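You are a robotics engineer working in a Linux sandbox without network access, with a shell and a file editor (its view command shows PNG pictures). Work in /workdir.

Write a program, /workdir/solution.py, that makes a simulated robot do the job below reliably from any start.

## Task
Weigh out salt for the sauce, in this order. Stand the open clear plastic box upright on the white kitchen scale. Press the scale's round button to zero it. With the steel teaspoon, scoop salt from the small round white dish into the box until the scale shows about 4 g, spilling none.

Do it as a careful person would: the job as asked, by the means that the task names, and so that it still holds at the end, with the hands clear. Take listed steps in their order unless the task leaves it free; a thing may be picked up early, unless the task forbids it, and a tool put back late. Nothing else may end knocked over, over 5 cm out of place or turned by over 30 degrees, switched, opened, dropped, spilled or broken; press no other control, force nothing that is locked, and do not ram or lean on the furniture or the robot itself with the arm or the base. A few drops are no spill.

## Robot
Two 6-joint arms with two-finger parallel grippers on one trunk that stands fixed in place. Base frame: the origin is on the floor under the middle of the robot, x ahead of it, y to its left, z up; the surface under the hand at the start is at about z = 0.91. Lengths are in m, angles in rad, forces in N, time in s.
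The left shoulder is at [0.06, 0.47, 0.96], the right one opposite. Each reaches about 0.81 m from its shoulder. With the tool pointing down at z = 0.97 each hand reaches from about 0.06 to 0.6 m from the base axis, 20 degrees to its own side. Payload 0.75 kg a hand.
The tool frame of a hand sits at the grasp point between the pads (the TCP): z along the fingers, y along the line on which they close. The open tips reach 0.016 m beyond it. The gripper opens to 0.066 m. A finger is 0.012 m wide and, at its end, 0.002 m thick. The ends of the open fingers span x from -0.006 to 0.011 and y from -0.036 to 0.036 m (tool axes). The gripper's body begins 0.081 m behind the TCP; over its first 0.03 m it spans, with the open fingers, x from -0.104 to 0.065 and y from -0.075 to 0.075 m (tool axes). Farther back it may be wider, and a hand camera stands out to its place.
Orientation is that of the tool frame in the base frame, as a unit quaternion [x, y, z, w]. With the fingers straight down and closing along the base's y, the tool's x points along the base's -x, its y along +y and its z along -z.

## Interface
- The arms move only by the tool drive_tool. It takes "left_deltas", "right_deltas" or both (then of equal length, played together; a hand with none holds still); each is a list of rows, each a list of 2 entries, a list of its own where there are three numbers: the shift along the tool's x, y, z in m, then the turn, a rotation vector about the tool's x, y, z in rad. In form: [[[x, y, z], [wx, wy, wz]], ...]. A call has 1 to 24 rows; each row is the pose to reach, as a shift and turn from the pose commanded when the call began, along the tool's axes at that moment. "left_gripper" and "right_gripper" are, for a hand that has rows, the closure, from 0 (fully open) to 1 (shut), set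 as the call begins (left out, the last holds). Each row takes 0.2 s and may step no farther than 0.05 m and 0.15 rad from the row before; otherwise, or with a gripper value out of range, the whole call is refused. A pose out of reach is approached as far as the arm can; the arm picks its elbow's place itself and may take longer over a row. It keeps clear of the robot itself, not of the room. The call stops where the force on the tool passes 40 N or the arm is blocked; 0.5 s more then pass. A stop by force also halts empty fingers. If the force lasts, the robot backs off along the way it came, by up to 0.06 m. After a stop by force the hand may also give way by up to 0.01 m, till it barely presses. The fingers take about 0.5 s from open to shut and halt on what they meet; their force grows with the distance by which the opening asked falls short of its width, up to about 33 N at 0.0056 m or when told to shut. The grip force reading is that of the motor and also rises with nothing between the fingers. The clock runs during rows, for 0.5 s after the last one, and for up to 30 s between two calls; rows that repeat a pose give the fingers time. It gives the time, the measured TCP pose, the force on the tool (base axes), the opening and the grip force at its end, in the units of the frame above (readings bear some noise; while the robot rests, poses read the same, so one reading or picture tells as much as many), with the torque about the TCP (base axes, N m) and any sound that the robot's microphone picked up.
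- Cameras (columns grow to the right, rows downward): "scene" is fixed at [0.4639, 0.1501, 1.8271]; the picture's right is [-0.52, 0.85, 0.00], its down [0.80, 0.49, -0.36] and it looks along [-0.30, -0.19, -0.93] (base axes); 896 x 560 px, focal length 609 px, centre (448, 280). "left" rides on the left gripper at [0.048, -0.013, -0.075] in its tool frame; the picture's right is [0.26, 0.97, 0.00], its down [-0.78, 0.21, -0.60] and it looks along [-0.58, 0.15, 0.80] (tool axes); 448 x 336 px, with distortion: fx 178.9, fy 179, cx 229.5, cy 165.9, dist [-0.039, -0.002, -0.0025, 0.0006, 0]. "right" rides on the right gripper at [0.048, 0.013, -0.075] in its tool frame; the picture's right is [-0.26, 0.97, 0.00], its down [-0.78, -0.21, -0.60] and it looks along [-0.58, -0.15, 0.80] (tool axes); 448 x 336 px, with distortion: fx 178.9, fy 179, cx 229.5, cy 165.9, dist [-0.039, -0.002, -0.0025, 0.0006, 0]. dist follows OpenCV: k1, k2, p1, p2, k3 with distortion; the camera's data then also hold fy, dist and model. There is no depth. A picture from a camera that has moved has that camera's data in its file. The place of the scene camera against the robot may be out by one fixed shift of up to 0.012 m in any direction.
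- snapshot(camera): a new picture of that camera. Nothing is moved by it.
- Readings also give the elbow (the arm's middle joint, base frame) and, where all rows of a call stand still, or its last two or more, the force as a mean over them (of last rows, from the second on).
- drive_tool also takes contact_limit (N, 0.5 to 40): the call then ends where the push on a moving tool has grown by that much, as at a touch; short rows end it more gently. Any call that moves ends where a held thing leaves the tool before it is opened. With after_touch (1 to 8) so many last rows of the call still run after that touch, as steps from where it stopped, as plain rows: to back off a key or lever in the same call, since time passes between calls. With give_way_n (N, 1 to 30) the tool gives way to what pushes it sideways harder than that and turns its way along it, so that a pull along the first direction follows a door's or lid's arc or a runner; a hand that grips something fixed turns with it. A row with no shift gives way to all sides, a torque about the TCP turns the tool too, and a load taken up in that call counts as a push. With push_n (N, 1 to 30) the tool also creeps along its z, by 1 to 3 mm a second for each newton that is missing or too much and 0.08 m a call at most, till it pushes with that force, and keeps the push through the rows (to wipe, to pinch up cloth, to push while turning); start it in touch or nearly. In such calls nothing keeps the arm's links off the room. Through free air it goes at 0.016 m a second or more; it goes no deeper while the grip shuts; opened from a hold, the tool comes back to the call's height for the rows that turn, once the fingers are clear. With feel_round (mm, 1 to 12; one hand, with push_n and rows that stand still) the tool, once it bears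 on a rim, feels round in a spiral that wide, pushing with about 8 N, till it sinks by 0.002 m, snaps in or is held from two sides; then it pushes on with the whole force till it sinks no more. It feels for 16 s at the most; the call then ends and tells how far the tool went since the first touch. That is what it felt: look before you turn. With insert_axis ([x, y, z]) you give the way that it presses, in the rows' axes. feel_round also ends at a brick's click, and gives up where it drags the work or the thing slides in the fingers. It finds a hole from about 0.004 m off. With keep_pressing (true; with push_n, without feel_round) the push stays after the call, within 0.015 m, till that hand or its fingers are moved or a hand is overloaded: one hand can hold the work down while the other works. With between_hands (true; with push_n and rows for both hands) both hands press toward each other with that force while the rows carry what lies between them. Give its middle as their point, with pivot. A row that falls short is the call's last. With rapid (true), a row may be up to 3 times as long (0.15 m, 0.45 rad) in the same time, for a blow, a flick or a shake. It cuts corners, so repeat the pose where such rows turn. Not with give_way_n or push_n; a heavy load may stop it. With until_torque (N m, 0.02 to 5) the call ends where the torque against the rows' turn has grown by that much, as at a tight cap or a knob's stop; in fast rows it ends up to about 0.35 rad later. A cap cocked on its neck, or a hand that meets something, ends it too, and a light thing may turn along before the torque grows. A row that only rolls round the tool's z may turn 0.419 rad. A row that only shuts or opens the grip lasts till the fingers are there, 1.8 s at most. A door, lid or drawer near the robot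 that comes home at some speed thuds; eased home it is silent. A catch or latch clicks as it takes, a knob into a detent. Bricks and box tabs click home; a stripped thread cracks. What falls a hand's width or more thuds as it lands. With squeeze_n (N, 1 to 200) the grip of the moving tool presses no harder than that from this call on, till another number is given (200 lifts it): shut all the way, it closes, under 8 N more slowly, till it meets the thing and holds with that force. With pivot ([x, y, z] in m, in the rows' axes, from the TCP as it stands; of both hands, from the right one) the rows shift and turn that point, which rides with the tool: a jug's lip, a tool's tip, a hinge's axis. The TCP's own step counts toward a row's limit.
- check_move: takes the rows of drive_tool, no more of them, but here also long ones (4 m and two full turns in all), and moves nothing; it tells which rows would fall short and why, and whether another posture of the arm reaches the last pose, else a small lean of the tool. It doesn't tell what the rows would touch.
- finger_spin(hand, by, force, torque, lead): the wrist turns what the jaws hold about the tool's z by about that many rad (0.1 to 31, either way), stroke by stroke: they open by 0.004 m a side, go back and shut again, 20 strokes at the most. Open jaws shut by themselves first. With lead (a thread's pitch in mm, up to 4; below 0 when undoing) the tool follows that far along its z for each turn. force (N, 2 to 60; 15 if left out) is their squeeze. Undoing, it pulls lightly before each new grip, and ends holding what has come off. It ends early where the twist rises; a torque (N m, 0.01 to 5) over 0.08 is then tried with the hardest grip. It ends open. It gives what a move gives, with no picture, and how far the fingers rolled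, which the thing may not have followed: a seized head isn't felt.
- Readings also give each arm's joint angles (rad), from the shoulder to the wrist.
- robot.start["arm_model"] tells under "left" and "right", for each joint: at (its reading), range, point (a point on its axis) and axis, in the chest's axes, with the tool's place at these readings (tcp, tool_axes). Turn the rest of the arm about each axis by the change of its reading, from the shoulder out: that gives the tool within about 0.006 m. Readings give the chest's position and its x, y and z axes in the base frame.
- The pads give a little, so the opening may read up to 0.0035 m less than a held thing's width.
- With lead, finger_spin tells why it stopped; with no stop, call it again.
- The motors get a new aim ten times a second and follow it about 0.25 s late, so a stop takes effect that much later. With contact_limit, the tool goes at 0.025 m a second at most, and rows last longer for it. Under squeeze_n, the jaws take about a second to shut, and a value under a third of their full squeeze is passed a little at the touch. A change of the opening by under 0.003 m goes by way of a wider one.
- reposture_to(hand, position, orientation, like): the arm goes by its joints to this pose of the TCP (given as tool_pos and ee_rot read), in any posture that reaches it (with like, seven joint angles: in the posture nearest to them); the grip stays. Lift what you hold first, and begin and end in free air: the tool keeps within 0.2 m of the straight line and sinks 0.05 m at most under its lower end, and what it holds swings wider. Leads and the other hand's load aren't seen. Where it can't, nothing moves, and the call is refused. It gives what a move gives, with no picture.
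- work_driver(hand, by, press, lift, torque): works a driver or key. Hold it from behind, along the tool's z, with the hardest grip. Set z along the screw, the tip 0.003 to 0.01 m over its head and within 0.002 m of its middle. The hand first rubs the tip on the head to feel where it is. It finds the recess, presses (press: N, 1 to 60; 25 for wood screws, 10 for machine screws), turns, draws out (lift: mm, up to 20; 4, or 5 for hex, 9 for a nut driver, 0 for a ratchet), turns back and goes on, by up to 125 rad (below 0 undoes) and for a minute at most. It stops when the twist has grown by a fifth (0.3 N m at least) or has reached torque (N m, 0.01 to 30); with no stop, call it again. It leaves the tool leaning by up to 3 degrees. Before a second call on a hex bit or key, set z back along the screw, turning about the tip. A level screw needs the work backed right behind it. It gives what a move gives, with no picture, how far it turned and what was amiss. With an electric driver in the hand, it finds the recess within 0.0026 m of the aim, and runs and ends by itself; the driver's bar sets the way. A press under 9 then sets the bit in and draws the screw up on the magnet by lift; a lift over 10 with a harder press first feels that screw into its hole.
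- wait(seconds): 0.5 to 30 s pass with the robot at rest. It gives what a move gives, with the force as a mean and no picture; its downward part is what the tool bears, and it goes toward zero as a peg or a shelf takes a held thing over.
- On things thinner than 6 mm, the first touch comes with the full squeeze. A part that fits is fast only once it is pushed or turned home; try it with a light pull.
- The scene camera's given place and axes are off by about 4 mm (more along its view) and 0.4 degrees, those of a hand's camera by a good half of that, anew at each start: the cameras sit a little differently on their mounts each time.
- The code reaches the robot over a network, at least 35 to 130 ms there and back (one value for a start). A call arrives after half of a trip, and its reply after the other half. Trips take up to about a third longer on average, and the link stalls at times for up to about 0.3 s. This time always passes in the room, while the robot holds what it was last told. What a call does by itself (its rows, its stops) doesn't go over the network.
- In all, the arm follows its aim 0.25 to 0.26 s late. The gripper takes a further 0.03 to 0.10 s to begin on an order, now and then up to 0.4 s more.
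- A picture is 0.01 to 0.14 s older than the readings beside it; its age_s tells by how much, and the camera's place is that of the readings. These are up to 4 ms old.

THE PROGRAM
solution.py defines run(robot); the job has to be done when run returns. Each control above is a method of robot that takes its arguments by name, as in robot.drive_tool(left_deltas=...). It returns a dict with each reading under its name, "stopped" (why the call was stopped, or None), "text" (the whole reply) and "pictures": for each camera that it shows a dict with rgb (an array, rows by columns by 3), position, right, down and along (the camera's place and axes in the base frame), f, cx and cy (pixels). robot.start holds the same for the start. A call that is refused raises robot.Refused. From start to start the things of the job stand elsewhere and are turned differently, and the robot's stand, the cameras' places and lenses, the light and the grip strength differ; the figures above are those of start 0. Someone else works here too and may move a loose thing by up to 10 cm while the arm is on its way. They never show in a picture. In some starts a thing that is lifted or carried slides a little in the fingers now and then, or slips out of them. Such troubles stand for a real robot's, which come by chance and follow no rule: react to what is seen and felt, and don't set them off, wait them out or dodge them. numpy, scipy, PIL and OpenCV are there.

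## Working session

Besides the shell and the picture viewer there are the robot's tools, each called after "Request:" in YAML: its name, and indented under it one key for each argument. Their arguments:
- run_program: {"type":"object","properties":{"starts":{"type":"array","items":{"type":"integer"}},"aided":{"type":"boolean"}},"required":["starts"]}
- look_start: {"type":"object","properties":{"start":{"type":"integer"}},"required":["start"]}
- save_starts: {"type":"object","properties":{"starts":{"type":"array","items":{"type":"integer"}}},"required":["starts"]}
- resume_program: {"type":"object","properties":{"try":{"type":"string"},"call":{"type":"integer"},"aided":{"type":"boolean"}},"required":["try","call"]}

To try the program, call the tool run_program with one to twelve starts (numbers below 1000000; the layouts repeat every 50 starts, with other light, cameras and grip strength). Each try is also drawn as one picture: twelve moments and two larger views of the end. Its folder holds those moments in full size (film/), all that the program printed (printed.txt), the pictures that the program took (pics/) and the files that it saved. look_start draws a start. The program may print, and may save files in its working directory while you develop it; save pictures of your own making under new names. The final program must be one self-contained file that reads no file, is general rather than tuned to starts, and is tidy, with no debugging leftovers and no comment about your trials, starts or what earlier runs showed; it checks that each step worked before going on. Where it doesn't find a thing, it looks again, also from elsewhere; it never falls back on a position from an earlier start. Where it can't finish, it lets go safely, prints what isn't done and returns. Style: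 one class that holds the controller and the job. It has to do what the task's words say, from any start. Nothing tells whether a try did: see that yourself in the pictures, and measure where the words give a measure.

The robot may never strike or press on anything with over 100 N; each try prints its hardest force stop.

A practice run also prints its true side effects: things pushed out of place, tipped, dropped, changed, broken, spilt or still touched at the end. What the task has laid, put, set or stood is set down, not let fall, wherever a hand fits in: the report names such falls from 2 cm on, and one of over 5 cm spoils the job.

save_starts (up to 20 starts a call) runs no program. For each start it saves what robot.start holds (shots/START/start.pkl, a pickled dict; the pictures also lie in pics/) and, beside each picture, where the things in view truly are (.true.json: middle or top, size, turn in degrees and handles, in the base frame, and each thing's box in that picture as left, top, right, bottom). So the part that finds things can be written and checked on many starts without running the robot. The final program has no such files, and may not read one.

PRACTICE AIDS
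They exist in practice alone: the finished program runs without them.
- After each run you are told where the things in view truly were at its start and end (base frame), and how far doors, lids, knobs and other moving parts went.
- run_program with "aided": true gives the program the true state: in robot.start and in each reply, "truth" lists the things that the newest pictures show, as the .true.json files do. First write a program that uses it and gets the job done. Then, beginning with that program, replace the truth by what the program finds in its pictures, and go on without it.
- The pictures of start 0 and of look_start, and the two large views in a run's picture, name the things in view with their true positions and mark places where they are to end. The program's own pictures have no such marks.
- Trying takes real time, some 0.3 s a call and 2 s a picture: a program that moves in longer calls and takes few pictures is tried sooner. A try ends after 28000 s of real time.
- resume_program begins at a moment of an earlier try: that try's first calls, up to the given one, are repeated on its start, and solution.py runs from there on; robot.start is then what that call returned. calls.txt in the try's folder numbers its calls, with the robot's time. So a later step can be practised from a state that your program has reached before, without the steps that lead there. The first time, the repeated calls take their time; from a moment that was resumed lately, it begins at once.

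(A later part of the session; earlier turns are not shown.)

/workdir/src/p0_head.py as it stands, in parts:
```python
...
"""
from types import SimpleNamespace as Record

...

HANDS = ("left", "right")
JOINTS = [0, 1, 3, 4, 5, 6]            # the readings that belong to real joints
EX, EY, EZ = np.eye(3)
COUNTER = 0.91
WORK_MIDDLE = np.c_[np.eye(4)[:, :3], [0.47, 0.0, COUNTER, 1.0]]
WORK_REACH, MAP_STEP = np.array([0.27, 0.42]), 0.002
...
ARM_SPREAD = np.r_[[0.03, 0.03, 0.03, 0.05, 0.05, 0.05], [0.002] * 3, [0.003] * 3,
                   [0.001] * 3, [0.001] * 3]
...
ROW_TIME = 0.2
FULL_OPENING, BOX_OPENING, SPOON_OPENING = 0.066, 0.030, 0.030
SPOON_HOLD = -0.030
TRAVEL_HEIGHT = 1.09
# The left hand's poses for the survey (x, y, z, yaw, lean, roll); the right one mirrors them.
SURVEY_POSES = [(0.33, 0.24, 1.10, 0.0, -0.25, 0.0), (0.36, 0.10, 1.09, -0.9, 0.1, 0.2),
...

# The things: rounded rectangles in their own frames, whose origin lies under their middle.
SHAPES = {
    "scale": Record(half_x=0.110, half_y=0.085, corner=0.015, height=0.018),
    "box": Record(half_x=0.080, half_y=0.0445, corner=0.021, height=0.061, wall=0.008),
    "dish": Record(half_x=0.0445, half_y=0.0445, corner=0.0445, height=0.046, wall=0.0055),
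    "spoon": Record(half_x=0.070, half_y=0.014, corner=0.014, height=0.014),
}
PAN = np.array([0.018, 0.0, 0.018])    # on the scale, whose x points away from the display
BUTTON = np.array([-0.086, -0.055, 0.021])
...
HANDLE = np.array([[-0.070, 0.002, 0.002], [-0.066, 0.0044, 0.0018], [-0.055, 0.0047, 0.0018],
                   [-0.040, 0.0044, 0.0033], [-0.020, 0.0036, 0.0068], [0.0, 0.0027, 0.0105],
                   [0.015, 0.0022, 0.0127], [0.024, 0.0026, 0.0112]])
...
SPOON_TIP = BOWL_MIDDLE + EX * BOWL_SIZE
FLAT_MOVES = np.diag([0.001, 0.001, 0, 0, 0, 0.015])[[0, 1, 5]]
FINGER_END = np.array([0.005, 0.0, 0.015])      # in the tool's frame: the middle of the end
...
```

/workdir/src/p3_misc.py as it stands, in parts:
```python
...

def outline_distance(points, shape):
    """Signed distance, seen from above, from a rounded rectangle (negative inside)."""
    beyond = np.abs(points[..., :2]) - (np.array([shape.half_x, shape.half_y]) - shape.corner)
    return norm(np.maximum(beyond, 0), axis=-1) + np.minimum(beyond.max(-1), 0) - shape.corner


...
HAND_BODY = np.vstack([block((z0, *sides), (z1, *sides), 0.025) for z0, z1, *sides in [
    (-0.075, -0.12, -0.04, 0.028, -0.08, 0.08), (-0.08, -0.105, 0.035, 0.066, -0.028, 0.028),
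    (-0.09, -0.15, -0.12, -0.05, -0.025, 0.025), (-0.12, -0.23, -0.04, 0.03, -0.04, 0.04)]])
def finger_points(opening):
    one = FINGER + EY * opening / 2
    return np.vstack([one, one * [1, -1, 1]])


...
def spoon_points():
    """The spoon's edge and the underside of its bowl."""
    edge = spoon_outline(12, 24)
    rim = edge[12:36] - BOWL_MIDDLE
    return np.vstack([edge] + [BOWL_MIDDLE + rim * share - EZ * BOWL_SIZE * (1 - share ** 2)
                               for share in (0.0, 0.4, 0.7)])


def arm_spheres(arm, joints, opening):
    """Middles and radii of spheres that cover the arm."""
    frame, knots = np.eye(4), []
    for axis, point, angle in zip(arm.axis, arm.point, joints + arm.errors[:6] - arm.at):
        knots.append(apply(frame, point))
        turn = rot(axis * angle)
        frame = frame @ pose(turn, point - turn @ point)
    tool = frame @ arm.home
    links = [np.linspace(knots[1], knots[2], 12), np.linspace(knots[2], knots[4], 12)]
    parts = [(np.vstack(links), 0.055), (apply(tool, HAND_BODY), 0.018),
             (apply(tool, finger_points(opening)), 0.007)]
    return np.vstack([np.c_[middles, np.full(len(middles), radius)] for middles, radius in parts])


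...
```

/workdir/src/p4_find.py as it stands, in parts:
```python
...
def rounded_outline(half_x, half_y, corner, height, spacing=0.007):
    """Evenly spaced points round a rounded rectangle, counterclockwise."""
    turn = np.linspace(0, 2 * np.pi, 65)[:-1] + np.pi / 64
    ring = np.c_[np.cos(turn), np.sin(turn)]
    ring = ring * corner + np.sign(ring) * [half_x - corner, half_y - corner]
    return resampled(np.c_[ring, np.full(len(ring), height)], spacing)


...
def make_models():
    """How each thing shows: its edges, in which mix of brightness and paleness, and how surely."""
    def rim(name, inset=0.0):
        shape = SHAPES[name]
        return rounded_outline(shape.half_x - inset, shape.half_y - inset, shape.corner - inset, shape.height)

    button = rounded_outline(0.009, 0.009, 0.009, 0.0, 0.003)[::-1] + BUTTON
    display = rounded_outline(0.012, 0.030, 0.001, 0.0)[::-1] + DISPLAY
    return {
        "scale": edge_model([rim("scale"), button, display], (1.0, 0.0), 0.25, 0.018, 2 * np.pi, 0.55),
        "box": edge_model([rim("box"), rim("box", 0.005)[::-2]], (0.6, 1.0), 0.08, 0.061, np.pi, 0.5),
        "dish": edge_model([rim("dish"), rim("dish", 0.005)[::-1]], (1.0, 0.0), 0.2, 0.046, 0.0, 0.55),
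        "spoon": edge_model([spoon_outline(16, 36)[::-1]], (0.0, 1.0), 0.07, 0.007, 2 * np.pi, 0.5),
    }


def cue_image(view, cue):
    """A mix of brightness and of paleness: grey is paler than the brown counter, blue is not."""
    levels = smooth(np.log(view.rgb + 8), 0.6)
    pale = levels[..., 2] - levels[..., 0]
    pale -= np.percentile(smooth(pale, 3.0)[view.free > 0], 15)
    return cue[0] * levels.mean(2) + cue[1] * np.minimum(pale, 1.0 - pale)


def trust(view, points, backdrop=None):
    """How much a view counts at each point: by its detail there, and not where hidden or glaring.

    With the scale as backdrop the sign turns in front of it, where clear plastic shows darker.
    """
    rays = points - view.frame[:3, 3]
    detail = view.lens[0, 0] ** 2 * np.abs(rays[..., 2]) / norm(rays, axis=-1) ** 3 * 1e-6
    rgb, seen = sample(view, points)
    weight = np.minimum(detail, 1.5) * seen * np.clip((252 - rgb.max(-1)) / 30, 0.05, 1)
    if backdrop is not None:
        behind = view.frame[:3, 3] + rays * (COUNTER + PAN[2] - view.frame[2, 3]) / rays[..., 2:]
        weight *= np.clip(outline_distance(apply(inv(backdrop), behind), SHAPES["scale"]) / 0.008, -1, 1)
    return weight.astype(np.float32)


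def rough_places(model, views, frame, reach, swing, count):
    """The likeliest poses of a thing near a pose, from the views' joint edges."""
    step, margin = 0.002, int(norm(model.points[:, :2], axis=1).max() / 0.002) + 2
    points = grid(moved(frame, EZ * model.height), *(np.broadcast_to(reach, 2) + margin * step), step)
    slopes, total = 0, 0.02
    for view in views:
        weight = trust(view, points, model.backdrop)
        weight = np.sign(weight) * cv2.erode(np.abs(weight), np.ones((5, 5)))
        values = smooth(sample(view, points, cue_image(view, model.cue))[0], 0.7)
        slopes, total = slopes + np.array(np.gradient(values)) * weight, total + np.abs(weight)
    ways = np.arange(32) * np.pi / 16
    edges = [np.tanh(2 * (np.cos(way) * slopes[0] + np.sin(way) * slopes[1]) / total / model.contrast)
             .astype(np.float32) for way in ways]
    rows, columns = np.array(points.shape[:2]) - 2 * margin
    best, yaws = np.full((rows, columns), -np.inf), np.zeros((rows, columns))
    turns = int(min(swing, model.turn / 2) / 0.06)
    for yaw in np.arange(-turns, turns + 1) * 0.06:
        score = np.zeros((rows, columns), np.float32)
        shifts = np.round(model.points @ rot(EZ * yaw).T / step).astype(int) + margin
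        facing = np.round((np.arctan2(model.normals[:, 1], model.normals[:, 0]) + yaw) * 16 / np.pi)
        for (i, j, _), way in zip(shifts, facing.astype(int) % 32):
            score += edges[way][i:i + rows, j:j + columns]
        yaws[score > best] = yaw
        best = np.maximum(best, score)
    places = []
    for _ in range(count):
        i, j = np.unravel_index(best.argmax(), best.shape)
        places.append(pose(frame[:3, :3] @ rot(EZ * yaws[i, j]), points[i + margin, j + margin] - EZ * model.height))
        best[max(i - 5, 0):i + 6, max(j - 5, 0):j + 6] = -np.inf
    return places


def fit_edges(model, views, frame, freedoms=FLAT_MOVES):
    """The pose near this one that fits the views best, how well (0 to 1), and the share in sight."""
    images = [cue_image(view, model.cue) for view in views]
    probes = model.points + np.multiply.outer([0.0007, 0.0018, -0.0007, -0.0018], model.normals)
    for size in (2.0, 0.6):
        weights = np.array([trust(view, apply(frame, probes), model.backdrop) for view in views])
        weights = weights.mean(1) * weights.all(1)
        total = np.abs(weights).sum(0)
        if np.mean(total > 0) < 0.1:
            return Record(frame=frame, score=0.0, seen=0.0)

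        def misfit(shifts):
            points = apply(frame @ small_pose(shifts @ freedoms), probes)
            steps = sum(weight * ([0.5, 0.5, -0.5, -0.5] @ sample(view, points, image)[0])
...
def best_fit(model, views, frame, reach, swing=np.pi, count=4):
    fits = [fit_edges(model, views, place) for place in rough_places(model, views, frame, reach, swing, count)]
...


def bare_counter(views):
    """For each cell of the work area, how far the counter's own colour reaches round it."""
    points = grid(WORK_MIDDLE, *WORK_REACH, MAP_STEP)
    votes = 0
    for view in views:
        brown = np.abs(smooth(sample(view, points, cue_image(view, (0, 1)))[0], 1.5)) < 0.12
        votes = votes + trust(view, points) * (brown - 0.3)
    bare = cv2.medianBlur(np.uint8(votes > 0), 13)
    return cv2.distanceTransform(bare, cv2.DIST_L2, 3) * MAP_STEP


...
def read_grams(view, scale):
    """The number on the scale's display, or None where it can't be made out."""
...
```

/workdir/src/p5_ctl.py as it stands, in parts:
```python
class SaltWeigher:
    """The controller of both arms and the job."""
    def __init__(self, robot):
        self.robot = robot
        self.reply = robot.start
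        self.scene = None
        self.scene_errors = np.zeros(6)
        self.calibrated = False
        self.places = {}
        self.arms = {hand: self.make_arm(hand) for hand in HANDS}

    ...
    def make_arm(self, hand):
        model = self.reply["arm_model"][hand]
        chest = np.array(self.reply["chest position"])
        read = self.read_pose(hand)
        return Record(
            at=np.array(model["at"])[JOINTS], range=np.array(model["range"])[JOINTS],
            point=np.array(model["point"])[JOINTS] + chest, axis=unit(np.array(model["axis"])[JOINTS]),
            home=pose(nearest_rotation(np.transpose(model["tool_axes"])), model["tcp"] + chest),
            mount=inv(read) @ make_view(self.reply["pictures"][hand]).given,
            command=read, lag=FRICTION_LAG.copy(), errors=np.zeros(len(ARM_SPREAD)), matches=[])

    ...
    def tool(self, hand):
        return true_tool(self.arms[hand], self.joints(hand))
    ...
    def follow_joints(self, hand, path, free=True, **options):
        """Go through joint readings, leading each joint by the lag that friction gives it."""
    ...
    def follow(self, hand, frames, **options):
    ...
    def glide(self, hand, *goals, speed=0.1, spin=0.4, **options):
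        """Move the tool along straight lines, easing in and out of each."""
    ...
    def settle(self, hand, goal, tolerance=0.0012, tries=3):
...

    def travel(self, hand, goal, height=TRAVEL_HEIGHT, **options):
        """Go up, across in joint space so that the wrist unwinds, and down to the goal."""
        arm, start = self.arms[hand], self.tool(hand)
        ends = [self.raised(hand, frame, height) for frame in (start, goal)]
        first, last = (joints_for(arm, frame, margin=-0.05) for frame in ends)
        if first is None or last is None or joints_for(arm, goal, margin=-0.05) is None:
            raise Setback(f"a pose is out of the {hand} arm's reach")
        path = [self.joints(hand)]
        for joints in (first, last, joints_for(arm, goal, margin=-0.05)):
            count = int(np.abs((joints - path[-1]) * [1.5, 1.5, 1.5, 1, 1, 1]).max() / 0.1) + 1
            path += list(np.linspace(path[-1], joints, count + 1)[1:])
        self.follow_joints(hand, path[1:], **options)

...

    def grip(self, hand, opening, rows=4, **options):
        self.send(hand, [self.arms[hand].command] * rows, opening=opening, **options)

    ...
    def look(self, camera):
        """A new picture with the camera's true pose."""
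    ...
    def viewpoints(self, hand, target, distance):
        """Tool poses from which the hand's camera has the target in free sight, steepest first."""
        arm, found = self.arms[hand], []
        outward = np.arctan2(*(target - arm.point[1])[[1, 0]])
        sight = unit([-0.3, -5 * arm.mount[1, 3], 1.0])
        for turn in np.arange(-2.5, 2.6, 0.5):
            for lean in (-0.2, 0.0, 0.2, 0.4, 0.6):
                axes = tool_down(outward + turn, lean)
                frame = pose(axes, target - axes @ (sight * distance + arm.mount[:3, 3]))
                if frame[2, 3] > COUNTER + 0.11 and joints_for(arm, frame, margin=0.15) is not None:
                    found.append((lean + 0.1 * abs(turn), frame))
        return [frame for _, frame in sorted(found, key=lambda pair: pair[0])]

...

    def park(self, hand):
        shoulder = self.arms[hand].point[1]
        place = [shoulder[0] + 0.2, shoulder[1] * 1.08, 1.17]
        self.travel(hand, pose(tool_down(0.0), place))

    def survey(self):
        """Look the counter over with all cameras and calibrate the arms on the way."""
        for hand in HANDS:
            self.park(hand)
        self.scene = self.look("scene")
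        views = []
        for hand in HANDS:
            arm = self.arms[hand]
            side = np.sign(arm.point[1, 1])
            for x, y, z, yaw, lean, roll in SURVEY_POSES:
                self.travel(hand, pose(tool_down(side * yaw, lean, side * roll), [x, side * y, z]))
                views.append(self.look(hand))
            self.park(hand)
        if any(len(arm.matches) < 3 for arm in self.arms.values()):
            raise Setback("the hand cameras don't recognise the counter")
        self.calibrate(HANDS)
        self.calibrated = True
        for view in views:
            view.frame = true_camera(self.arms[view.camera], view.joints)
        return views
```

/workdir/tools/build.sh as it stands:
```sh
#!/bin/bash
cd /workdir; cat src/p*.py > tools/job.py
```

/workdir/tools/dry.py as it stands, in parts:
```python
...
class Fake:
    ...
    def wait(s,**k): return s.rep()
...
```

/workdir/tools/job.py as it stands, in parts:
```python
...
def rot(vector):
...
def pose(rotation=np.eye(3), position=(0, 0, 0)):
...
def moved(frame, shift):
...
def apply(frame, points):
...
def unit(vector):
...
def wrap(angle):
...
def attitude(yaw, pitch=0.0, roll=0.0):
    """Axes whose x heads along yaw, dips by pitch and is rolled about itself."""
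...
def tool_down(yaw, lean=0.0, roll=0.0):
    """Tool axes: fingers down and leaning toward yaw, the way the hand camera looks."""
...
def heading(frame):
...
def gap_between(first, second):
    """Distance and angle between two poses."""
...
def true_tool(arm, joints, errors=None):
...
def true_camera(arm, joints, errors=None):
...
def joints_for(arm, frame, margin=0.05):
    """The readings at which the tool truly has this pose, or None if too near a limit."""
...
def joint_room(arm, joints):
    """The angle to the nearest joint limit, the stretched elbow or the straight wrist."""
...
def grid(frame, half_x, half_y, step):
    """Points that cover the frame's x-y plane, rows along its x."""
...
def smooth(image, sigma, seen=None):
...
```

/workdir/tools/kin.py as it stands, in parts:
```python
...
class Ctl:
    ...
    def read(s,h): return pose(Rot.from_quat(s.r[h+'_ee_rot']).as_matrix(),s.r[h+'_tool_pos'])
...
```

View /workdir/tmp/a.png

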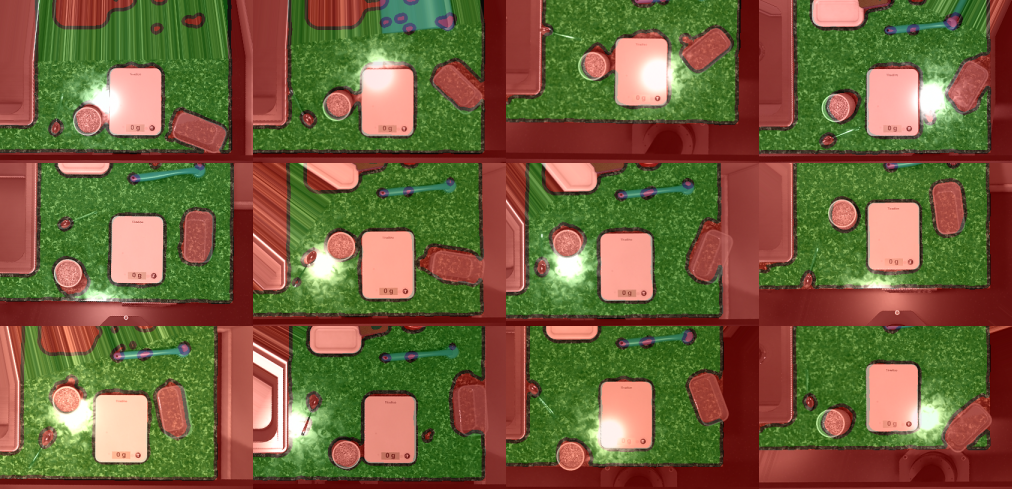

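```bash
cd /workdir && python3 - <<'E'
s=open('src/p4_find.py').read()
a=s.index('def cue_image'); b=s.index('def trust')
s=s[:a]+'''def paleness(view):
    """How much bluer than the brown counter each pixel is."""
    blue = smooth(np.log((view.rgb[..., 2] + 8) / (view.rgb[..., 0] + 8)), 0.6)
    return blue - np.percentile(smooth(blue, 3.0)[view.free > 0], 15)


def cue_image(view, cue):
    """A mix of brightness and of being grey, that is neither brown nor blue."""
    pale = paleness(view)
    return cue[0] * smooth(np.log(view.rgb.mean(2) + 8), 0.6) + cue[1] * np.minimum(pale, 1.0 - pale)


'''+s[b:]
s=s.replace("cue_image(view, (0, 1))","paleness(view)")
s=s.replace("0.25, 0.018, 2 * np.pi, 0.55)","0.25, 0.018, 2 * np.pi, 0.55)").replace("0.061, np.pi, 0.5)","0.061, np.pi, 0.62)").replace("0.007, 2 * np.pi, 0.5)","0.007, 2 * np.pi, 0.62)")
open('src/p4_find.py','w').write(s)

s=open('src/p0_head.py').read()
s=s.replace('''FULL_OPENING, BOX_OPENING, SPOON_OPENING = 0.066, 0.030, 0.030
SPOON_HOLD = -0.030
TRAVEL_HEIGHT = 1.09
''','''FULL_OPENING, BOX_OPENING = 0.066, 0.030
SAFE_HEIGHT = COUNTER + 0.11           # above everything that belongs to the job
TRIES = 5
TARGET_GRAMS = 4
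''')
s=s.replace('''FLAT_MOVES =''','''SALT_LEVEL = 0.028
# A stroke through the salt: the tip's way past the dish's middle, its height over the salt,
# the share of the stroke's depth by which it sinks, and the spoon's pitch in degrees.
STROKE = np.array([[-0.002, 0.004, 0.0, 40], [0.007, 0.0, 0.7, 40], [0.016, 0.0, 1.0, 38],
                   [0.025, 0.0, 1.0, 32], [0.029, 0.0, 0.66, 25], [0.030, 0.003, 0.0, 14],
                   [0.026, 0.029, 0.0, 0]])
FLAT_MOVES =''')
open('src/p0_head.py','w').write(s)

s=open('src/p3_misc.py').read()
s=s.replace('''def arm_spheres''','''def box_points():
    shape = SHAPES["box"]
    return np.vstack([rounded_outline(shape.half_x - inset, shape.half_y - inset, 0.015, height, 0.02)
                      for inset, height in ((0.0, shape.height), (0.009, 0.0))])


def spoon_grasp(lean, along=-0.026, facing=0.0, roll=0.0, opening=0.03):
    """A pinch on the handle with the fingers on the counter: the tool's pose in the spoon's frame."""
    axes = tool_down(facing, lean, roll)
    place = [along, 0.0, 0.0] - axes @ FINGER_END
    place[2] = -(finger_points(opening) @ axes[2]).min()
    return Record(name="spoon", frame=pose(axes, place), opening=opening, points=spoon_points())


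def tipped(vessel, x, z, pitch, roll=0.0):
    """The spoon's pose with its tip at x and z of the vessel's frame; angles in degrees."""
    axes = attitude(0.0, np.radians(pitch), np.radians(roll))
    return vessel @ pose(axes, [x, 0.0, z] - axes @ SPOON_TIP)


def stroke_poses(dish, depth, steepest):
    """The spoon's poses for one scoop; a flatter spoon enters farther ahead, to clear the rim."""
    keys = [[x + 0.0006 * max(pitch - steepest, 0), SALT_LEVEL + above - share * depth, min(pitch, steepest)]
            for x, above, share, pitch in STROKE]
    between = [key for pair in zip(keys, keys[1:]) for key in np.linspace(*pair, 3, endpoint=False)]
    return [tipped(dish, *key) for key in between + keys[-1:]]


def tipping_poses(vessel, x, start, low, pitch, side):
    """The spoon's poses from level to emptied, its tip sinking from one height to the other."""
    rolls = [0, 0, 15, 30, 36, 41, 45, 49, 53, 57, 62, 68, 78]
    shares = [0.0, 0.4, 0.7] + [1.0] * (len(rolls) - 3)
    return [tipped(vessel, x, start + share * (low - start), share * pitch, side * roll)
            for share, roll in zip(shares, rolls)]


def arm_spheres''')
open('src/p3_misc.py','w').write(s)

s=open('src/p5_ctl.py').read()
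s=s.replace("Setback","RuntimeError")
s=s.replace('''        self.places = {}
''','''        self.models = make_models()
        self.places = {}
        self.bare = None
        self.spoon_home = None
''')
s=s.replace("errors=np.zeros(len(ARM_SPREAD)), matches=[])","errors=np.zeros(len(ARM_SPREAD)), matches=[], held=None)")
a=s.index('    def travel'); b=s.index('    def grip')
s=s[:a]+'''    def travel(self, hand, goal, height=SAFE_HEIGHT, **options):
        """Go up, across in joint space so that the wrist unwinds, and down to the goal."""
        arm, start = self.arms[hand], self.tool(hand)
        for extra in (0.0, 0.025, 0.05, 0.08):
            stops = [self.raised(hand, frame, height + extra) for frame in (start, goal)]
            stops = [joints_for(arm, frame, margin=-0.05) for frame in stops + [goal]]
            if any(joints is None for joints in stops):
                raise RuntimeError(f"a pose is out of the {hand} arm's reach")
            way = np.vstack([apply(true_tool(arm, joints), self.carried(hand))
                             for joints in np.linspace(*stops[:2], 12)])
            if way[:, 2].min() > height - 0.015 and self.clearance(way) > 0.012:
                break
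        path = [self.joints(hand)]
        for joints in stops:
            count = int(np.abs((joints - path[-1]) * [1.5, 1.5, 1.5, 1, 1, 1]).max() / 0.1) + 1
            path += list(np.linspace(path[-1], joints, count + 1)[1:])
        self.follow_joints(hand, path[1:], **options)

    def carried(self, hand):
        """Points of the hand and of what it holds, in the tool's frame."""
        held = self.arms[hand].held
        load = [apply(inv(held.frame), held.points)] if held else []
        return np.vstack([HAND_BODY, finger_points(self.opening(hand))] + load)

    def raised(self, hand, frame, height):
        """The pose with all of the hand above the height, drawn in as far as reach demands."""
        arm = self.arms[hand]
        rise = max(0.0, height - apply(frame, self.carried(hand))[:, 2].min())
        inward = unit((arm.point[1] - frame[:3, 3]) * [1, 1, 0])
        for back in np.arange(0, 0.16, 0.01):
            lifted = moved(frame, EZ * rise + inward * back)
            if joints_for(arm, lifted, margin=0.0) is not None:
                return lifted
        return frame

    def rise(self, hand, by, **options):
        """Lift the tool straight up, as far toward that height as it reaches."""
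        for share in (1.0, 0.7, 0.4):
            goal = moved(self.tool(hand), EZ * by * share)
            if joints_for(self.arms[hand], goal, margin=-0.04) is not None:
                return self.glide(hand, goal, speed=0.06, **options)

'''+s[b:]
s=s.replace('''                if frame[2, 3] > COUNTER + 0.11 and joints_for(arm, frame, margin=0.15) is not None:
                    found.append((lean + 0.1 * abs(turn), frame))''','''                if (apply(frame, self.carried(hand))[:, 2].min() > SAFE_HEIGHT - 0.01
                        and joints_for(arm, frame, margin=0.15) is not None):
                    found.append((abs(lean - 0.12) + 0.1 * abs(turn), frame))''').replace("in free sight, steepest first","in free sight, best first")
a=s.index('    def park'); b=s.index('    def survey')
s=s[:a]+'''    def park(self, hand):
        shoulder = self.arms[hand].point[1]
        goal = pose(tool_down(0.0), [shoulder[0] + 0.2, shoulder[1] * 1.08, 1.17])
        if gap_between(self.tool(hand), goal)[0] > 0.03:
            self.travel(hand, goal)

'''+s[b:]
s=s.replace('''        for view in views:
            view.frame = true_camera(self.arms[view.camera], view.joints)
        return views
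''','''        for view in views:
            view.frame = true_camera(self.arms[view.camera], view.joints)
        views.append(self.scene)
        self.bare = bare_counter(views)
        for name in SHAPES:
            self.spot(name, views, WORK_MIDDLE, WORK_REACH, slack=0.08)

    def spot(self, name, views, around, reach, swing=np.pi, slack=0.0):
        """Look for a thing in the views and note its place; False if it isn't there."""
        fit = best_fit(self.models[name], views, around, reach, swing)
        if fit.seen < 0.5 or fit.score < self.models[name].least - slack:
            return False
        self.places[name] = fit.frame
        return True

    def look_at(self, hand, target):
        """Two near pictures of a point, from different sides."""
        frames = self.viewpoints(hand, target, 0.21) or self.viewpoints(hand, target, 0.28)
        views = []
        if frames:
            for frame in (frames[0], max(frames[:10], key=lambda other: gap_between(other, frames[0])[1])):
                self.travel(hand, frame, **({} if self.arms[hand].held else {"opening": FULL_OPENING}))
                views.append(self.look(hand))
        return views

    def look_round(self):
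        """Pictures of the whole work area from all cameras."""
        views = []
        for hand in HANDS:
            self.park(OTHER[hand])
            side = np.sign(self.arms[hand].point[1, 1])
            for x, y in ((0.33, 0.26), (0.36, 0.08), (0.52, 0.08), (0.52, 0.26)):
                views += self.look_at(hand, np.array([x, side * y, COUNTER + 0.03]))
            self.park(hand)
        return views + [self.look("scene")]

    def find(self, name, hand):
        """Fix a thing's place from near; where it isn't seen there, search wider and look again."""
        self.park(OTHER[hand])
        for attempt in range(4):
            views = []
            if name in self.places:
                views = self.look_at(hand, apply(self.places[name], EZ * self.models[name].height))
                if self.spot(name, views, self.places[name], 0.016, 0.2):
                    return
            if attempt < 3:
                self.park(hand)
                views += self.look_round() if attempt else [self.look("scene")]
                self.spot(name, views, WORK_MIDDLE, WORK_REACH, slack=0.08)
        raise LookupError(f"the {name} isn't to be seen")

    def unmoved(self, name, *cameras):
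        """False if new pictures, taken from where the cameras are, miss the thing at its place."""
        views = [self.look(camera) for camera in cameras]
        fit = best_fit(self.models[name], views, self.places[name], 0.008, 0.07, 1)
        return fit.seen < 0.25 or (fit.score > self.models[name].least - 0.15
                                   and gap_between(fit.frame, self.places[name])[0] < 0.006)

    def display_poses(self):
        """Poses of the right hand that show the display and leave the box to the left hand."""
        frames = [self.places["scale"] @ pose(tool_down(yaw, lean), place) for yaw, lean, *place in DISPLAY_POSES]
        return [frame for frame in frames if joints_for(self.arms["right"], frame, margin=0.0) is not None]

    def grams(self):
        """What the display shows, read by the right hand's camera."""
        for _ in range(2):
            frames = sorted(self.display_poses(), key=lambda frame: gap_between(self.tool("right"), frame)[0] > 0.015)
            for frame in frames:
                if gap_between(self.tool("right"), frame)[0] > 0.015:
                    self.travel("right", frame, opening=FULL_OPENING)
                view = self.look("right")
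                scale = best_fit(self.models["scale"], [view], self.places["scale"], 0.012, 0.07, 1)
                grams = read_grams(view, scale.frame)
                if grams is not None:
                    return grams
            self.find("scale", "right")
        raise LookupError("the display can't be read")
''')
open('src/p5_ctl.py','w').write(s)
s=open('src/p0_head.py').read()
s=s.replace('HANDS = ("left", "right")\n','HANDS = ("left", "right")\nOTHER = {"left": "right", "right": "left"}\n')
s=s.replace('''
# The things:''','''# The right hand's poses for reading the display (yaw, lean, x, y, z), in the scale's frame.
DISPLAY_POSES = [(1.0, 0.25, -0.100, -0.040, 0.122), (0.6, 0.3, -0.125, -0.030, 0.122),
                 (1.3, 0.45, -0.090, -0.075, 0.122)]

# The things:''')
open('src/p0_head.py','w').write(s)
E
cat > src/p6_plan.py <<'E'

    # ------------------------------------------------------------ planning

    def clearance(self, points, ignore=(), hollow=()):
        """The least distance from the points to the things on the counter."""
        least = 1.0
        held = [arm.held.name for arm in self.arms.values() if arm.held]
        for name, frame in self.places.items():
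            if name not in ignore and name not in held:
                shape, local = SHAPES[name], apply(inv(frame), points)
                side = outline_distance(local, shape)
                if name in hollow:
                    side = np.maximum(side, -side - shape.wall)
                least = min(least, np.maximum(side, local[:, 2] - shape.height).min())
        return least

    def room(self, hand, frames, opening, handled=()):
        """How comfortable the worst of these tool poses is: 1 at best, below 0 if it can't be taken."""
        room, fingers = 1.0, finger_points(opening)
        for frame in frames:
            joints = joints_for(self.arms[hand], frame)
            if joints is None:
                return -1.0
            body = apply(frame, HAND_BODY)
            clear = min(self.clearance(body), body[:, 2].min() - COUNTER,
                        self.clearance(apply(frame, fingers), ignore=handled))
            room = min(room, (joint_room(self.arms[hand], joints) - 0.05) / 0.3, (clear - 0.003) / 0.012)
            if room < 0:
                break
        return room

    def grasp_room(self, hand, place, grasp):
        frame = place @ grasp.frame
        return self.room(hand, [frame, moved(frame, EZ * 0.05)], grasp.opening, [grasp.name])

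    def outward(self, place):
        """The heading from the left shoulder to a place."""
        return np.arctan2(*(place[:3, 3] - self.arms["left"].point[1])[[1, 0]])

    @staticmethod
    def box_grasps():
        """Pinches on the box's walls, each with its cost."""
        shape, points = SHAPES["box"], box_points()
        spots = [([along, shape.half_y - 0.007], 0.0, abs(along) * 8) for along in (0, -0.03, 0.03)]
        spots.append(([shape.half_x - 0.007, 0.0], -np.pi / 2, 0.6))
        for half_turn, (spot, wall, cost), facing, lean in product(
                (0.0, np.pi), spots, (0.0, np.pi), (0.0, 0.25, 0.5, -0.25)):
            axes = rot(EZ * wall) @ rot(-EX * 0.11) @ tool_down(facing, lean)
            frame = pose(rot(EZ * half_turn)) @ pose(axes, [*spot, shape.height - 0.034] - axes @ FINGER_END)
            yield Record(name="box", frame=frame, opening=BOX_OPENING, points=points), cost + 0.3 * abs(lean)

    def plan_box(self):
        """The best grasp on the box, and the box's pose on the pan in the scale's frame."""
        plans, arm, box = [], self.arms["right"], self.places["box"]
        for grasp, cost in self.box_grasps():
            room = self.grasp_room("right", box, grasp)
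            for turn in (np.pi / 2, -np.pi / 2) if room > 0 else ():
                seat = pose(rot(EZ * turn), PAN)
                goal = self.places["scale"] @ seat
                first, last = (joints_for(arm, moved(place @ grasp.frame, EZ * 0.05)) for place in (box, goal))
                swing = abs(wrap(heading(goal) - heading(box)))
                if last is not None and abs(last[5] - first[5]) < swing + 1.6:
                    worth = min(room, (joint_room(arm, last) - 0.05) / 0.3) - cost - 0.15 * swing
                    plans.append((worth, grasp, seat))
        return best_of(plans, "no grasp on the box reaches the scale")

    def spoon_room(self, poses, grasp):
        return self.room("left", [spoon @ grasp.frame for spoon in poses], 0.007, ["spoon"])

    def plan_scoop(self, grasp):
        """The dish's frame turned along the best stroke, and the steepest pitch that the arm reaches."""
        plans, dish = [], self.places["dish"]
        for aside, steepest in product((0.45, 0.3, 0.65, 0.9), (40, 36, 32, 29)):
            frame = pose(rot(EZ * (self.outward(dish) - aside)), dish[:3, 3])
            poses = stroke_poses(frame, 0.015, steepest)[::3] + [tipped(frame, 0.015, CARRY_HEIGHT, 0)]
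            room = self.spoon_room(poses, grasp)
            if room > 0:
                plans.append((min(room, 0.6) + 0.03 * steepest - 0.1 * aside, frame, steepest))
        return best_of(plans, "the spoon doesn't reach into the dish")

    def plan_tipping(self, name, grasp):
        """The spoon's poses for emptying it into the box or the dish."""
        plans, vessel = [], self.places[name]
        spots, low = ((0.0, -0.02), 0.038) if name == "box" else ((0.012,), 0.044)
        for aside, x, pitch, side in product((0.45, 0.3, 0.65), spots, (32, 25), (1, -1)):
            frame = pose(rot(EZ * (self.outward(vessel) - aside)), vessel[:3, 3])
            poses = tipping_poses(frame, x, SHAPES[name].height + 0.024, low, pitch, side)
            steel = np.vstack([apply(spoon, grasp.points) for spoon in poses])
            room = min(self.spoon_room(poses, grasp), self.clearance(steel, ["spoon"], [name]) / 0.008 - 0.3)
            if room > 0:
                plans.append((min(room, 0.7) + 0.01 * pitch + 3 * x - 0.1 * aside + 0.1 * side, poses))
        return best_of(plans, f"the spoon can't be emptied into the {name}")[0]

    def dosing_grasps(self):
        """Leaning grasps with which the spoon reaches into both the dish and the box, with their worth."""
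        grasps = []
        for lean in (45, 49, 40):
            grasp = spoon_grasp(np.radians(lean))
            try:
                self.plan_tipping("box", grasp)
                self.plan_tipping("dish", grasp)
                grasps.append((0.05 * self.plan_scoop(grasp)[1] - 0.02 * abs(lean - 45), lean))
            except RuntimeError:
                pass
        return [(worth - 20 * (0.03 - opening), spoon_grasp(np.radians(lean), opening=opening))
                for worth, lean in grasps for opening in (0.03, 0.02)]

    @staticmethod
    def turning_grasps():
        """Steep pinches on the spoon's neck, for laying it elsewhere, each with its cost."""
        for along, facing, lean, roll, opening in product(
                (-0.012, -0.03, 0.008), (0.0, np.pi), (0.0, 0.3, 0.6), (0.0, 0.2, -0.2, 0.4, -0.4), (0.03, 0.018)):
            if opening / 2 * abs(roll) + 0.003 < np.interp(along, HANDLE[:, 0], HANDLE[:, 2]):
                cost = 0.3 * lean + 1.2 * abs(roll) + 10 * abs(along + 0.012) + 15 * (0.03 - opening)
                yield spoon_grasp(lean, along, facing, roll, opening), cost

    def plan_turn(self, goals):
        """Of the goals, each with its worth, the best to which the spoon can be moved, and the grasp."""
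        starts = [(self.grasp_room("left", self.places["spoon"], grasp), cost, grasp)
                  for grasp, cost in self.turning_grasps()]
        starts = sorted((start for start in starts if start[0] > 0), key=lambda start: start[1] - start[0])
        plans = []
        for (worth, goal), (room, cost, grasp) in product(goals, starts[:200 // len(goals)]):
            room = min(room, self.grasp_room("left", goal, grasp))
            if room > 0:
                plans.append((worth + room - cost, goal, grasp))
        return best_of(plans, "no grasp moves the spoon to where it is needed")

    def resting_places(self, grasp, near):
        """Bare places for the spoon that the grasp reaches, with their worth, best first."""
        places = []
        for x, y, aside in product(np.arange(0.28, 0.6, 0.03), np.arange(0.08, 0.36, 0.03), (-0.6, 0.6, -1.0, 1.0)):
            place = pose(position=[x, y, COUNTER])
            place[:3, :3] = rot(EZ * (self.outward(place) + aside))
            points = apply(place, grasp.points)
            cells = np.round((points[:, :2] - WORK_MIDDLE[:2, 3] + WORK_REACH) / MAP_STEP).astype(int)
            margin = min(self.bare[tuple(np.clip(cells, 0, np.array(self.bare.shape) - 1).T)].min(),
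                         self.clearance(points, ["spoon"]))
            room = min(margin / 0.025, self.grasp_room("left", place, grasp)) if margin > 0.008 else -1
            if room > 0:
                distance, angle = gap_between(place, near)
                places.append((room - 2 * distance - 0.1 * angle, place))
        return sorted(places, key=lambda pair: -pair[0])[:10]
E
cat > src/p7_job.py <<'E'

    # ------------------------------------------------------------ handling

    def take(self, hand, grasp):
        """Grasp a thing and lift it a little."""
        name, arm = grasp.name, self.arms[hand]
        frame = self.places[name] @ grasp.frame
        over = 0.048 if name == "box" else 0.025
        self.travel(hand, self.raised(hand, frame, COUNTER + SHAPES[name].height + 0.04), opening=grasp.opening)
        self.glide(hand, moved(frame, EZ * over))
        self.settle(hand, moved(frame, EZ * over))
        if not self.unmoved(name, hand, "scene"):
            raise RuntimeError(f"the {name} was moved")
        self.glide(hand, moved(frame, EZ * 0.004), speed=0.04)
        self.settle(hand, moved(frame, EZ * 0.004))
        self.glide(hand, moved(frame, -EZ * 0.002), speed=0.02, free=False)
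        self.grip(hand, 0.0, rows=6)
        arm.held = grasp
        self.check_hold(hand)
        self.rise(hand, 0.05)
        self.check_hold(hand)
        grasp.width = self.opening(hand)

    def check_hold(self, hand):
        arm = self.arms[hand]
        if not 0.0015 < self.opening(hand) < 0.012:
            name, arm.held = arm.held.name, None
            raise RuntimeError(f"the {name} isn't between the fingers")

    def set_down(self, hand, place):
        """Lower the held thing onto a place, let go and draw back."""
        arm = self.arms[hand]
        grasp, frame = arm.held, place @ arm.held.frame
        self.glide(hand, moved(frame, EZ * 0.015), speed=0.06)
        self.settle(hand, moved(frame, EZ * 0.015), tolerance=0.002)
        self.glide(hand, frame, speed=0.02, free=False)
        if self.tool(hand)[2, 3] > frame[2, 3] + 0.002:
            self.follow(hand, [moved(frame, -EZ * 0.002)], free=False)
        self.grip(hand, grasp.opening)
        arm.held, self.places[grasp.name] = None, place
        self.rise(hand, 0.06)

    def lay_spoon(self, place):
        frame = place @ self.arms["left"].held.frame
        self.travel("left", moved(frame, EZ * 0.04), height=COUNTER + 0.045)
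        self.check_hold("left")
        self.set_down("left", place)

    def keep_trying(self, step):
        """Run a step until it reports success; after a setback, get clear and begin it anew."""
        trouble = "it didn't work"
        for _ in range(TRIES):
            try:
                if step():
                    return
            except (RuntimeError, self.robot.Refused) as setback:
                trouble = str(setback)
                print("Trying again:", trouble)
                self.get_clear()
        raise RuntimeError(trouble)

    def get_clear(self):
        """Free the hands that hold nothing from whatever they are close to."""
        for hand, arm in self.arms.items():
            if not arm.held and self.tool(hand)[2, 3] < SAFE_HEIGHT:
                if self.opening(hand) < 0.015:
                    self.grip(hand, 0.02)
                self.rise(hand, 0.07)

    # ------------------------------------------------------------- the job

    def move_box(self):
        """Stand the box on the pan; True once it is seen and weighed there."""
        self.find("scale", "right")
        self.models["box"].backdrop = self.places["scale"]
        self.find("box", "right")
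        grasp, seat = self.plan_box()
        self.take("right", grasp)
        goal = self.places["scale"] @ seat
        self.glide("right", moved(goal @ grasp.frame, EZ * 0.032), speed=0.08, spin=0.5)
        self.check_hold("right")
        self.unmoved("scale", "right", "scene")
        self.set_down("right", goal)
        self.find("box", "right")
        return self.grams() > 20

    def press_button(self):
        """Press the round button; True once the display shows zero."""
        axes = self.places["scale"][:3, :3] @ tool_down(0.5, 0.1)
        frame = pose(axes, apply(self.places["scale"], BUTTON) - axes @ FINGER_END)
        self.travel("right", moved(frame, EZ * 0.03), height=COUNTER + 0.05, opening=0.0)
        self.settle("right", moved(frame, EZ * 0.03))
        if not self.unmoved("scale", "right", "scene"):
            self.find("scale", "right")
            return False
        self.glide("right", moved(frame, EZ * 0.005), speed=0.04)
        self.settle("right", moved(frame, EZ * 0.005))
        for depth in (0.002, 0.004, 0.006, 0.008):
            self.glide("right", moved(frame, -EZ * depth), speed=0.02, free=False)
            if "click" in self.reply["text"]:
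                break
        self.rise("right", 0.04)
        self.robot.wait(seconds=1.0)
        return self.grams() == 0

    def fetch_spoon(self):
        """Take the spoon with a leaning grasp; where it lies badly for that, turn it first."""
        self.find("spoon", "left")
        grasps = self.dosing_grasps()
        if not grasps:
            raise LookupError("no grasp lets the spoon reach both the dish and the box")
        rooms = [(self.grasp_room("left", self.places["spoon"], grasp), worth, grasp) for worth, grasp in grasps]
        direct = [(min(room, 0.5) + worth, grasp) for room, worth, grasp in rooms if room > 0.1]
        place = self.places["spoon"]
        if direct:
            goal, (grasp,) = None, best_of(direct, "")
        else:
            goal, grasp = self.plan_turn(self.resting_places(best_of(grasps, "")[0], place))
        self.take("left", grasp)
        if self.spoon_home is None:
            self.spoon_home = place
        if goal is not None:
            self.lay_spoon(goal)
        return goal is None

    def hover(self, spoon):
        """Carry the spoon level and gently to a pose above the rims."""
        frame = self.arms["left"].held.frame
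        start, goal = (moved(place, EZ * max(0.0, COUNTER + CARRY_HEIGHT - apply(place, SPOON_TIP)[2]))
                       for place in (self.tool("left") @ inv(frame), spoon))
        self.glide("left", start @ frame, goal @ frame, spoon @ frame, speed=0.06, spin=0.3)
        self.check_hold("left")

    def scoop(self, depth):
        """Fill the spoon and shake off, over the dish, what might fall on the way."""
        frame = self.arms["left"].held.frame
        dish, steepest = self.plan_scoop(self.arms["left"].held)
        path = [spoon @ frame for spoon in stroke_poses(dish, depth, steepest)]
        self.travel("left", tipped(dish, 0.005, CARRY_HEIGHT, 15) @ frame, height=SAFE_HEIGHT - 0.01)
        self.look("left")
        self.glide("left", tipped(dish, 0.003, 0.062, 28) @ frame, speed=0.06)
        if not self.unmoved("dish", "left", "right", "scene"):
            raise RuntimeError("the dish was moved")
        self.glide("left", path[0], speed=0.04)
        self.settle("left", path[0])
        self.follow("left", path[1:], free=False)
        self.glide("left", *(tipped(dish, 0.016, 0.058, pitch, roll) @ frame
                             for pitch, roll in ((-3, 0), (0, 12), (0, -12), (8, 0), (0, 0))), speed=0.03, spin=0.5)
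        self.check_hold("left")

    def pour(self):
        """Tip the spoon into the box bit by bit till the display shows enough; the reading."""
        grasp = self.arms["left"].held
        poses = self.plan_tipping("box", grasp)
        self.hover(poses[0])
        for count, spoon in enumerate(poses[1:], 1):
            self.glide("left", spoon @ grasp.frame, speed=0.03, spin=0.25)
            if count >= 3:
                self.robot.wait(seconds=0.5)
                grams = self.grams()
                if grams >= TARGET_GRAMS:
                    break
        self.follow("left", [spoon @ grasp.frame for spoon in np.repeat(poses[count::-1], 2, 0)])
        if count < len(poses) - 1:
            poses = self.plan_tipping("dish", grasp)
            self.hover(poses[0])
            self.follow("left", [spoon @ grasp.frame for spoon in np.repeat(poses + poses[::-1], 2, 0)])
        return self.grams()

    def weigh_salt(self):
        self.find("dish", "left")
        self.keep_trying(self.fetch_spoon)
        grams, idle = self.grams(), 0
        for _ in range(12):
            if grams >= TARGET_GRAMS:
                return True
            depth = {1: 0.0115, 2: 0.014}.get(TARGET_GRAMS - grams, 0.016) + 0.001 * idle
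            self.scoop(min(depth, 0.018))
            before, grams = grams, self.pour()
            idle = idle + 1 if grams == before else 0
            print("grams", grams)
        raise LookupError("the spoon brings too little salt")

    def return_spoon(self):
        """Lay the spoon where it was taken from; True once it is seen there."""
        home, held = self.spoon_home, self.arms["left"].held
        self.park("right")
        if held:
            direct = self.grasp_room("left", home, held) > 0
            self.lay_spoon(home if direct else best_of(self.resting_places(held, home), "no place for the spoon")[0])
        self.find("spoon", "left")
        distance, angle = gap_between(self.places["spoon"], home)
        if distance < 0.025 and angle < 0.26:
            return True
        goal, grasp = self.plan_turn([(0.0, home)])
        self.take("left", grasp)
        self.lay_spoon(goal)
        return False

    def run(self):
        self.survey()
        self.keep_trying(self.move_box)
        self.keep_trying(self.press_button)
        self.keep_trying(self.weigh_salt)
        self.keep_trying(self.return_spoon)
        for hand in HANDS:
            self.park(hand)
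E
python3 - <<'E'
s=open('/workdir/src/p0_head.py').read()
s=s.replace("from types import","from itertools import product\nfrom types import").replace("TRIES = 5\n","CARRY_HEIGHT = 0.108                   # of the spoon's tip over the counter\nTRIES = 5\n")
open('/workdir/src/p0_head.py','w').write(s)
s=open('/workdir/src/p3_misc.py').read()
s=s.replace("def outline_distance",'''def best_of(plans, complaint):
    """The plan that is worth most, without the worth that leads it."""
    if not plans:
        raise RuntimeError(complaint)
    return max(plans, key=lambda plan: plan[0])[1:]


def outline_distance''')
open('/workdir/src/p3_misc.py','w').write(s)
E
tools/build.sh
cat > tools/plans.py <<'E'
import sys,glob,time; sys.path.insert(0,'/workdir/tools')
from dev import *
Ls=pickle.load(open('/workdir/tmp/layouts.pkl','rb')); Ls=Ls if isinstance(Ls,dict) else dict(enumerate(Ls))
class R: pass
def make(i,rng=None):
    r=R(); r.start=pickle.load(open(f'/workdir/shots/{i}/start.pkl','rb')); j=SaltWeigher(r); j.places={k:v.copy() for k,v in Ls[i].items()}
    if rng is not None:
        for a in j.arms.values(): a.errors[:6]=rng.normal(size=6)*[.015,.015,.015,.035,.035,.035]
    P=grid(WORK_MIDDLE,*WORK_REACH,MAP_STEP); L=P-j.places['scale'][:3,3]
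    bare=(L[...,0]>-.165)&(L[...,0]<.22)&((L[...,1]<.335)|(L[...,0]<-.075))&(L[...,1]>-.31)
    for n in ('dish','spoon'): bare&=norm((P-apply(j.places[n],[.047*(n=='spoon'),0,0]))[...,:2],axis=-1)>(.05 if n=='dish' else .015)
    j.bare=cv2.distanceTransform(np.uint8(bare),cv2.DIST_L2,3)*MAP_STEP; return j
def desc(g):
    z=g.frame[:3,2]; e=apply(g.frame,FINGER_END); return 'al%.0f ln%.0f rl%.0f op%.0f'%(e[0]*1000,np.degrees(np.arcsin(z[0])),np.degrees(np.arcsin(z[1])),g.opening*1000)
if __name__=='__main__':
  rng=np.random.default_rng(int(sys.argv[1]))
  for i in Ls:
    j=make(i,rng); t=time.time(); out='%2d'%i
    try:
        g,seat=j.plan_box(); out+=' box %.1f'%j.grasp_room('right',j.places['box'],g); j.places['box']=j.places['scale']@seat
        G=j.dosing_grasps(); out+=' G%d'%(len(G)//2)
        direct=[(min(r,.5)+w,g) for w,g in G for r in [j.grasp_room('left',j.places['spoon'],g)] if r>.1]
        g=best_of(direct or G,'no grasp')[0]; out+=' '+desc(g)
        if not direct:
            goal,t_=j.plan_turn(j.resting_places(g,j.places['spoon'])); out+=' TURN %s %.1f d%.2f a%.0f'%(desc(t_),j.grasp_room('left',j.places['spoon'],t_),*np.multiply(gap_between(goal,j.places['spoon']),[1,57]))
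        F,steep=j.plan_scoop(g); P=j.plan_tipping('box',g); out+=' steep %d pour h%.2f p%.0f s%d room %.1f'%(steep,heading(P[0]),np.degrees(-np.arcsin(P[-1][2,0])),np.sign(P[-1][2,1]),j.spoon_room(P,g))
        gaps=[]
        for W in j.display_poses():
            B=arm_spheres(j.arms['right'],joints_for(j.arms['right'],W,0),.066); m=1
            for p in P[::3]+stroke_poses(F,.015,steep)[::9]+[tipped(F,.005,CARRY_HEIGHT,15)]:
                q=joints_for(j.arms['left'],p@g.frame,-.05)
                if q is None: m=-1; continue
                A=arm_spheres(j.arms['left'],q,.007); m=min(m,(norm(A[:,None,:3]-B[None,:,:3],axis=-1)-A[:,None,3]-B[None,:,3]).min())
            gaps.append('%.0f'%(m*1000))
        out+=' arms '+' '.join(gaps)
    except RuntimeError as e: out+=' !!! '+str(e)
    print(out,'%.0fs'%(time.time()-t))
E
python3 tools/plans.py 0
```

```text
 0 box 1.0 G3 al-26 ln45 rl0 op30 TURN al-12 ln0 rl0 op30 1.0 d0.08 a97 steep 40 pour h-1.25 p32 s1 room 1.0 arms -34 -33 -29 3s
 1 box 1.0 G3 al-26 ln40 rl0 op30 steep 40 pour h-1.25 p32 s1 room 1.0 arms -34 -34 -30 2s
 2 box 1.0 G3 al-26 ln45 rl0 op30 steep 40 pour h-1.25 p32 s1 room 1.0 arms -35 -34 -29 2s
 3 box 1.0 G3 al-26 ln45 rl0 op30 TURN al-12 ln-34 rl-9 op30 0.9 d0.13 a48 steep 40 pour h-1.13 p32 s1 room 1.0 arms -32 -33 -31 2s
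 4 box 1.0 G3 al-26 ln45 rl0 op30 steep 40 pour h-1.25 p32 s1 room 1.0 arms -34 -33 -29 2s
 5 box 1.0 G3 al-26 ln40 rl0 op30 steep 40 pour h-1.25 p32 s1 room 1.0 arms -34 -34 -30 2s
 6 box 1.0 G3 al-26 ln45 rl0 op30 TURN al-12 ln-0 rl-11 op30 1.0 d0.11 a113 steep 40 pour h-1.25 p32 s1 room 1.0 arms -34 -33 -29 3s
 7 box 1.0 G3 al-26 ln40 rl0 op30 steep 40 pour h-1.20 p32 s1 room 1.0 arms -34 -34 -32 2s
 8 box 1.0 G3 al-26 ln45 rl0 op30 TURN al-12 ln-17 rl0 op30 1.0 d0.06 a153 steep 40 pour h-1.19 p32 s1 room 1.0 arms -33 -33 -30 2s
 9 box 1.0 G3 al-26 ln40 rl0 op30 steep 40 pour h-1.25 p32 s1 room 1.0 arms -34 -34 -30 2s
10 box 1.0 G3 al-26 ln40 rl0 op30 steep 40 pour h-1.25 p32 s1 room 1.0 arms -34 -34 -30 2s
11 box 1.0 G3 al-26 ln40 rl0 op30 steep 40 pour h-1.25 p32 s1 room 1.0 arms -34 -34 -30 2s
12 box 1.0 G3 al-26 ln45 rl0 op30 TURN al-12 ln0 rl0 op30 1.0 d0.06 a46 steep 40 pour h-1.25 p32 s1 room 1.0 arms -34 -33 -29 3s
13 box 1.0 G3 al-26 ln45 rl0 op30 steep 40 pour h-1.29 p32 s1 room 1.0 arms -35 -34 -29 2s
14 box 1.0 G3 al-26 ln40 rl0 op30 steep 40 pour h-1.25 p32 s1 room 1.0 arms -34 -33 -30 3s
15 box 1.0 G3 al-26 ln45 rl0 op30 steep 40 pour h-1.29 p32 s1 room 1.0 arms -35 -34 -29 2s
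16 box 1.0 G3 al-26 ln45 rl0 op30 TURN al-12 ln-17 rl11 op30 1.0 d0.11 a85 steep 40 pour h-1.20 p32 s1 room 1.0 arms -34 -33 -30 3s
17 box 1.0 G3 al-26 ln49 rl0 op30 steep 40 pour h-1.23 p32 s1 room 1.0 arms -35 -33 -30 2s
18 box 1.0 G3 al-26 ln45 rl0 op30 TURN al-12 ln0 rl0 op30 1.0 d0.02 a128 steep 40 pour h-1.13 p32 s1 room 1.0 arms -32 -34 -31 2s
19 box 1.0 G3 al-26 ln45 rl0 op30 steep 40 pour h-1.25 p32 s1 room 1.0 arms -34 -33 -29 2s
20 box 1.0 G3 al-26 ln45 rl0 op30 TURN al-12 ln0 rl0 op30 1.0 d0.03 a43 steep 40 pour h-1.20 p32 s1 room 1.0 arms -35 -32 -30 3s
21 box 1.0 G3 al-26 ln45 rl0 op30 steep 40 pour h-1.13 p32 s1 room 1.0 arms -33 -34 -31 2s
22 box 1.0 G3 al-26 ln45 rl0 op30 steep 40 pour h-1.20 p32 s1 room 1.0 arms -35 -33 -31 3s
23 box 1.0 G3 al-26 ln40 rl0 op30 steep 40 pour h-1.25 p32 s1 room 1.0 arms -34 -34 -30 2s
24 box 1.0 G3 al-26 ln45 rl0 op30 steep 40 pour h-1.29 p32 s1 room 1.0 arms -35 -34 -29 2s
25 box 1.0 G3 al-26 ln45 rl0 op30 steep 40 pour h-1.23 p32 s1 room 1.0 arms -34 -34 -29 2s
26 box 1.0 G3 al-26 ln40 rl0 op30 steep 40 pour h-1.13 p32 s1 room 1.0 arms -34 -33 -31 3s
27 box 1.0 G3 al-26 ln40 rl0 op30 steep 40 pour h-1.25 p32 s1 room 1.0 arms -34 -34 -30 3s
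28 box 1.0 G3 al-26 ln45 rl0 op30 TURN al-12 ln0 rl0 op30 1.0 d0.04 a109 steep 40 pour h-1.29 p32 s1 room 1.0 arms -35 -34 -29 3s
29 box 1.0 G3 al-26 ln45 rl0 op30 TURN al-12 ln0 rl0 op30 1.0 d0.06 a87 steep 40 pour h-1.13 p32 s1 room 1.0 arms -32 -33 -32 2s
30 box 1.0 G3 al-26 ln45 rl0 op30 TURN al-12 ln0 rl0 op30 1.0 d0.05 a170 steep 40 pour h-1.25 p32 s1 room 1.0 arms -34 -33 -29 3s
31 box 1.0 G3 al-26 ln45 rl0 op30 steep 40 pour h-1.23 p32 s1 room 1.0 arms -34 -34 -29 2s
32 box 1.0 G3 al-26 ln40 rl0 op30 steep 40 pour h-1.25 p32 s1 room 1.0 arms -34 -34 -30 2s
33 box 1.0 G3 al-26 ln45 rl0 op30 steep 40 pour h-1.25 p32 s1 room 1.0 arms -34 -33 -29 2s
34 box 1.0 G3 al-26 ln45 rl0 op30 steep 40 pour h-1.25 p32 s1 room 1.0 arms -34 -33 -29 2s
```

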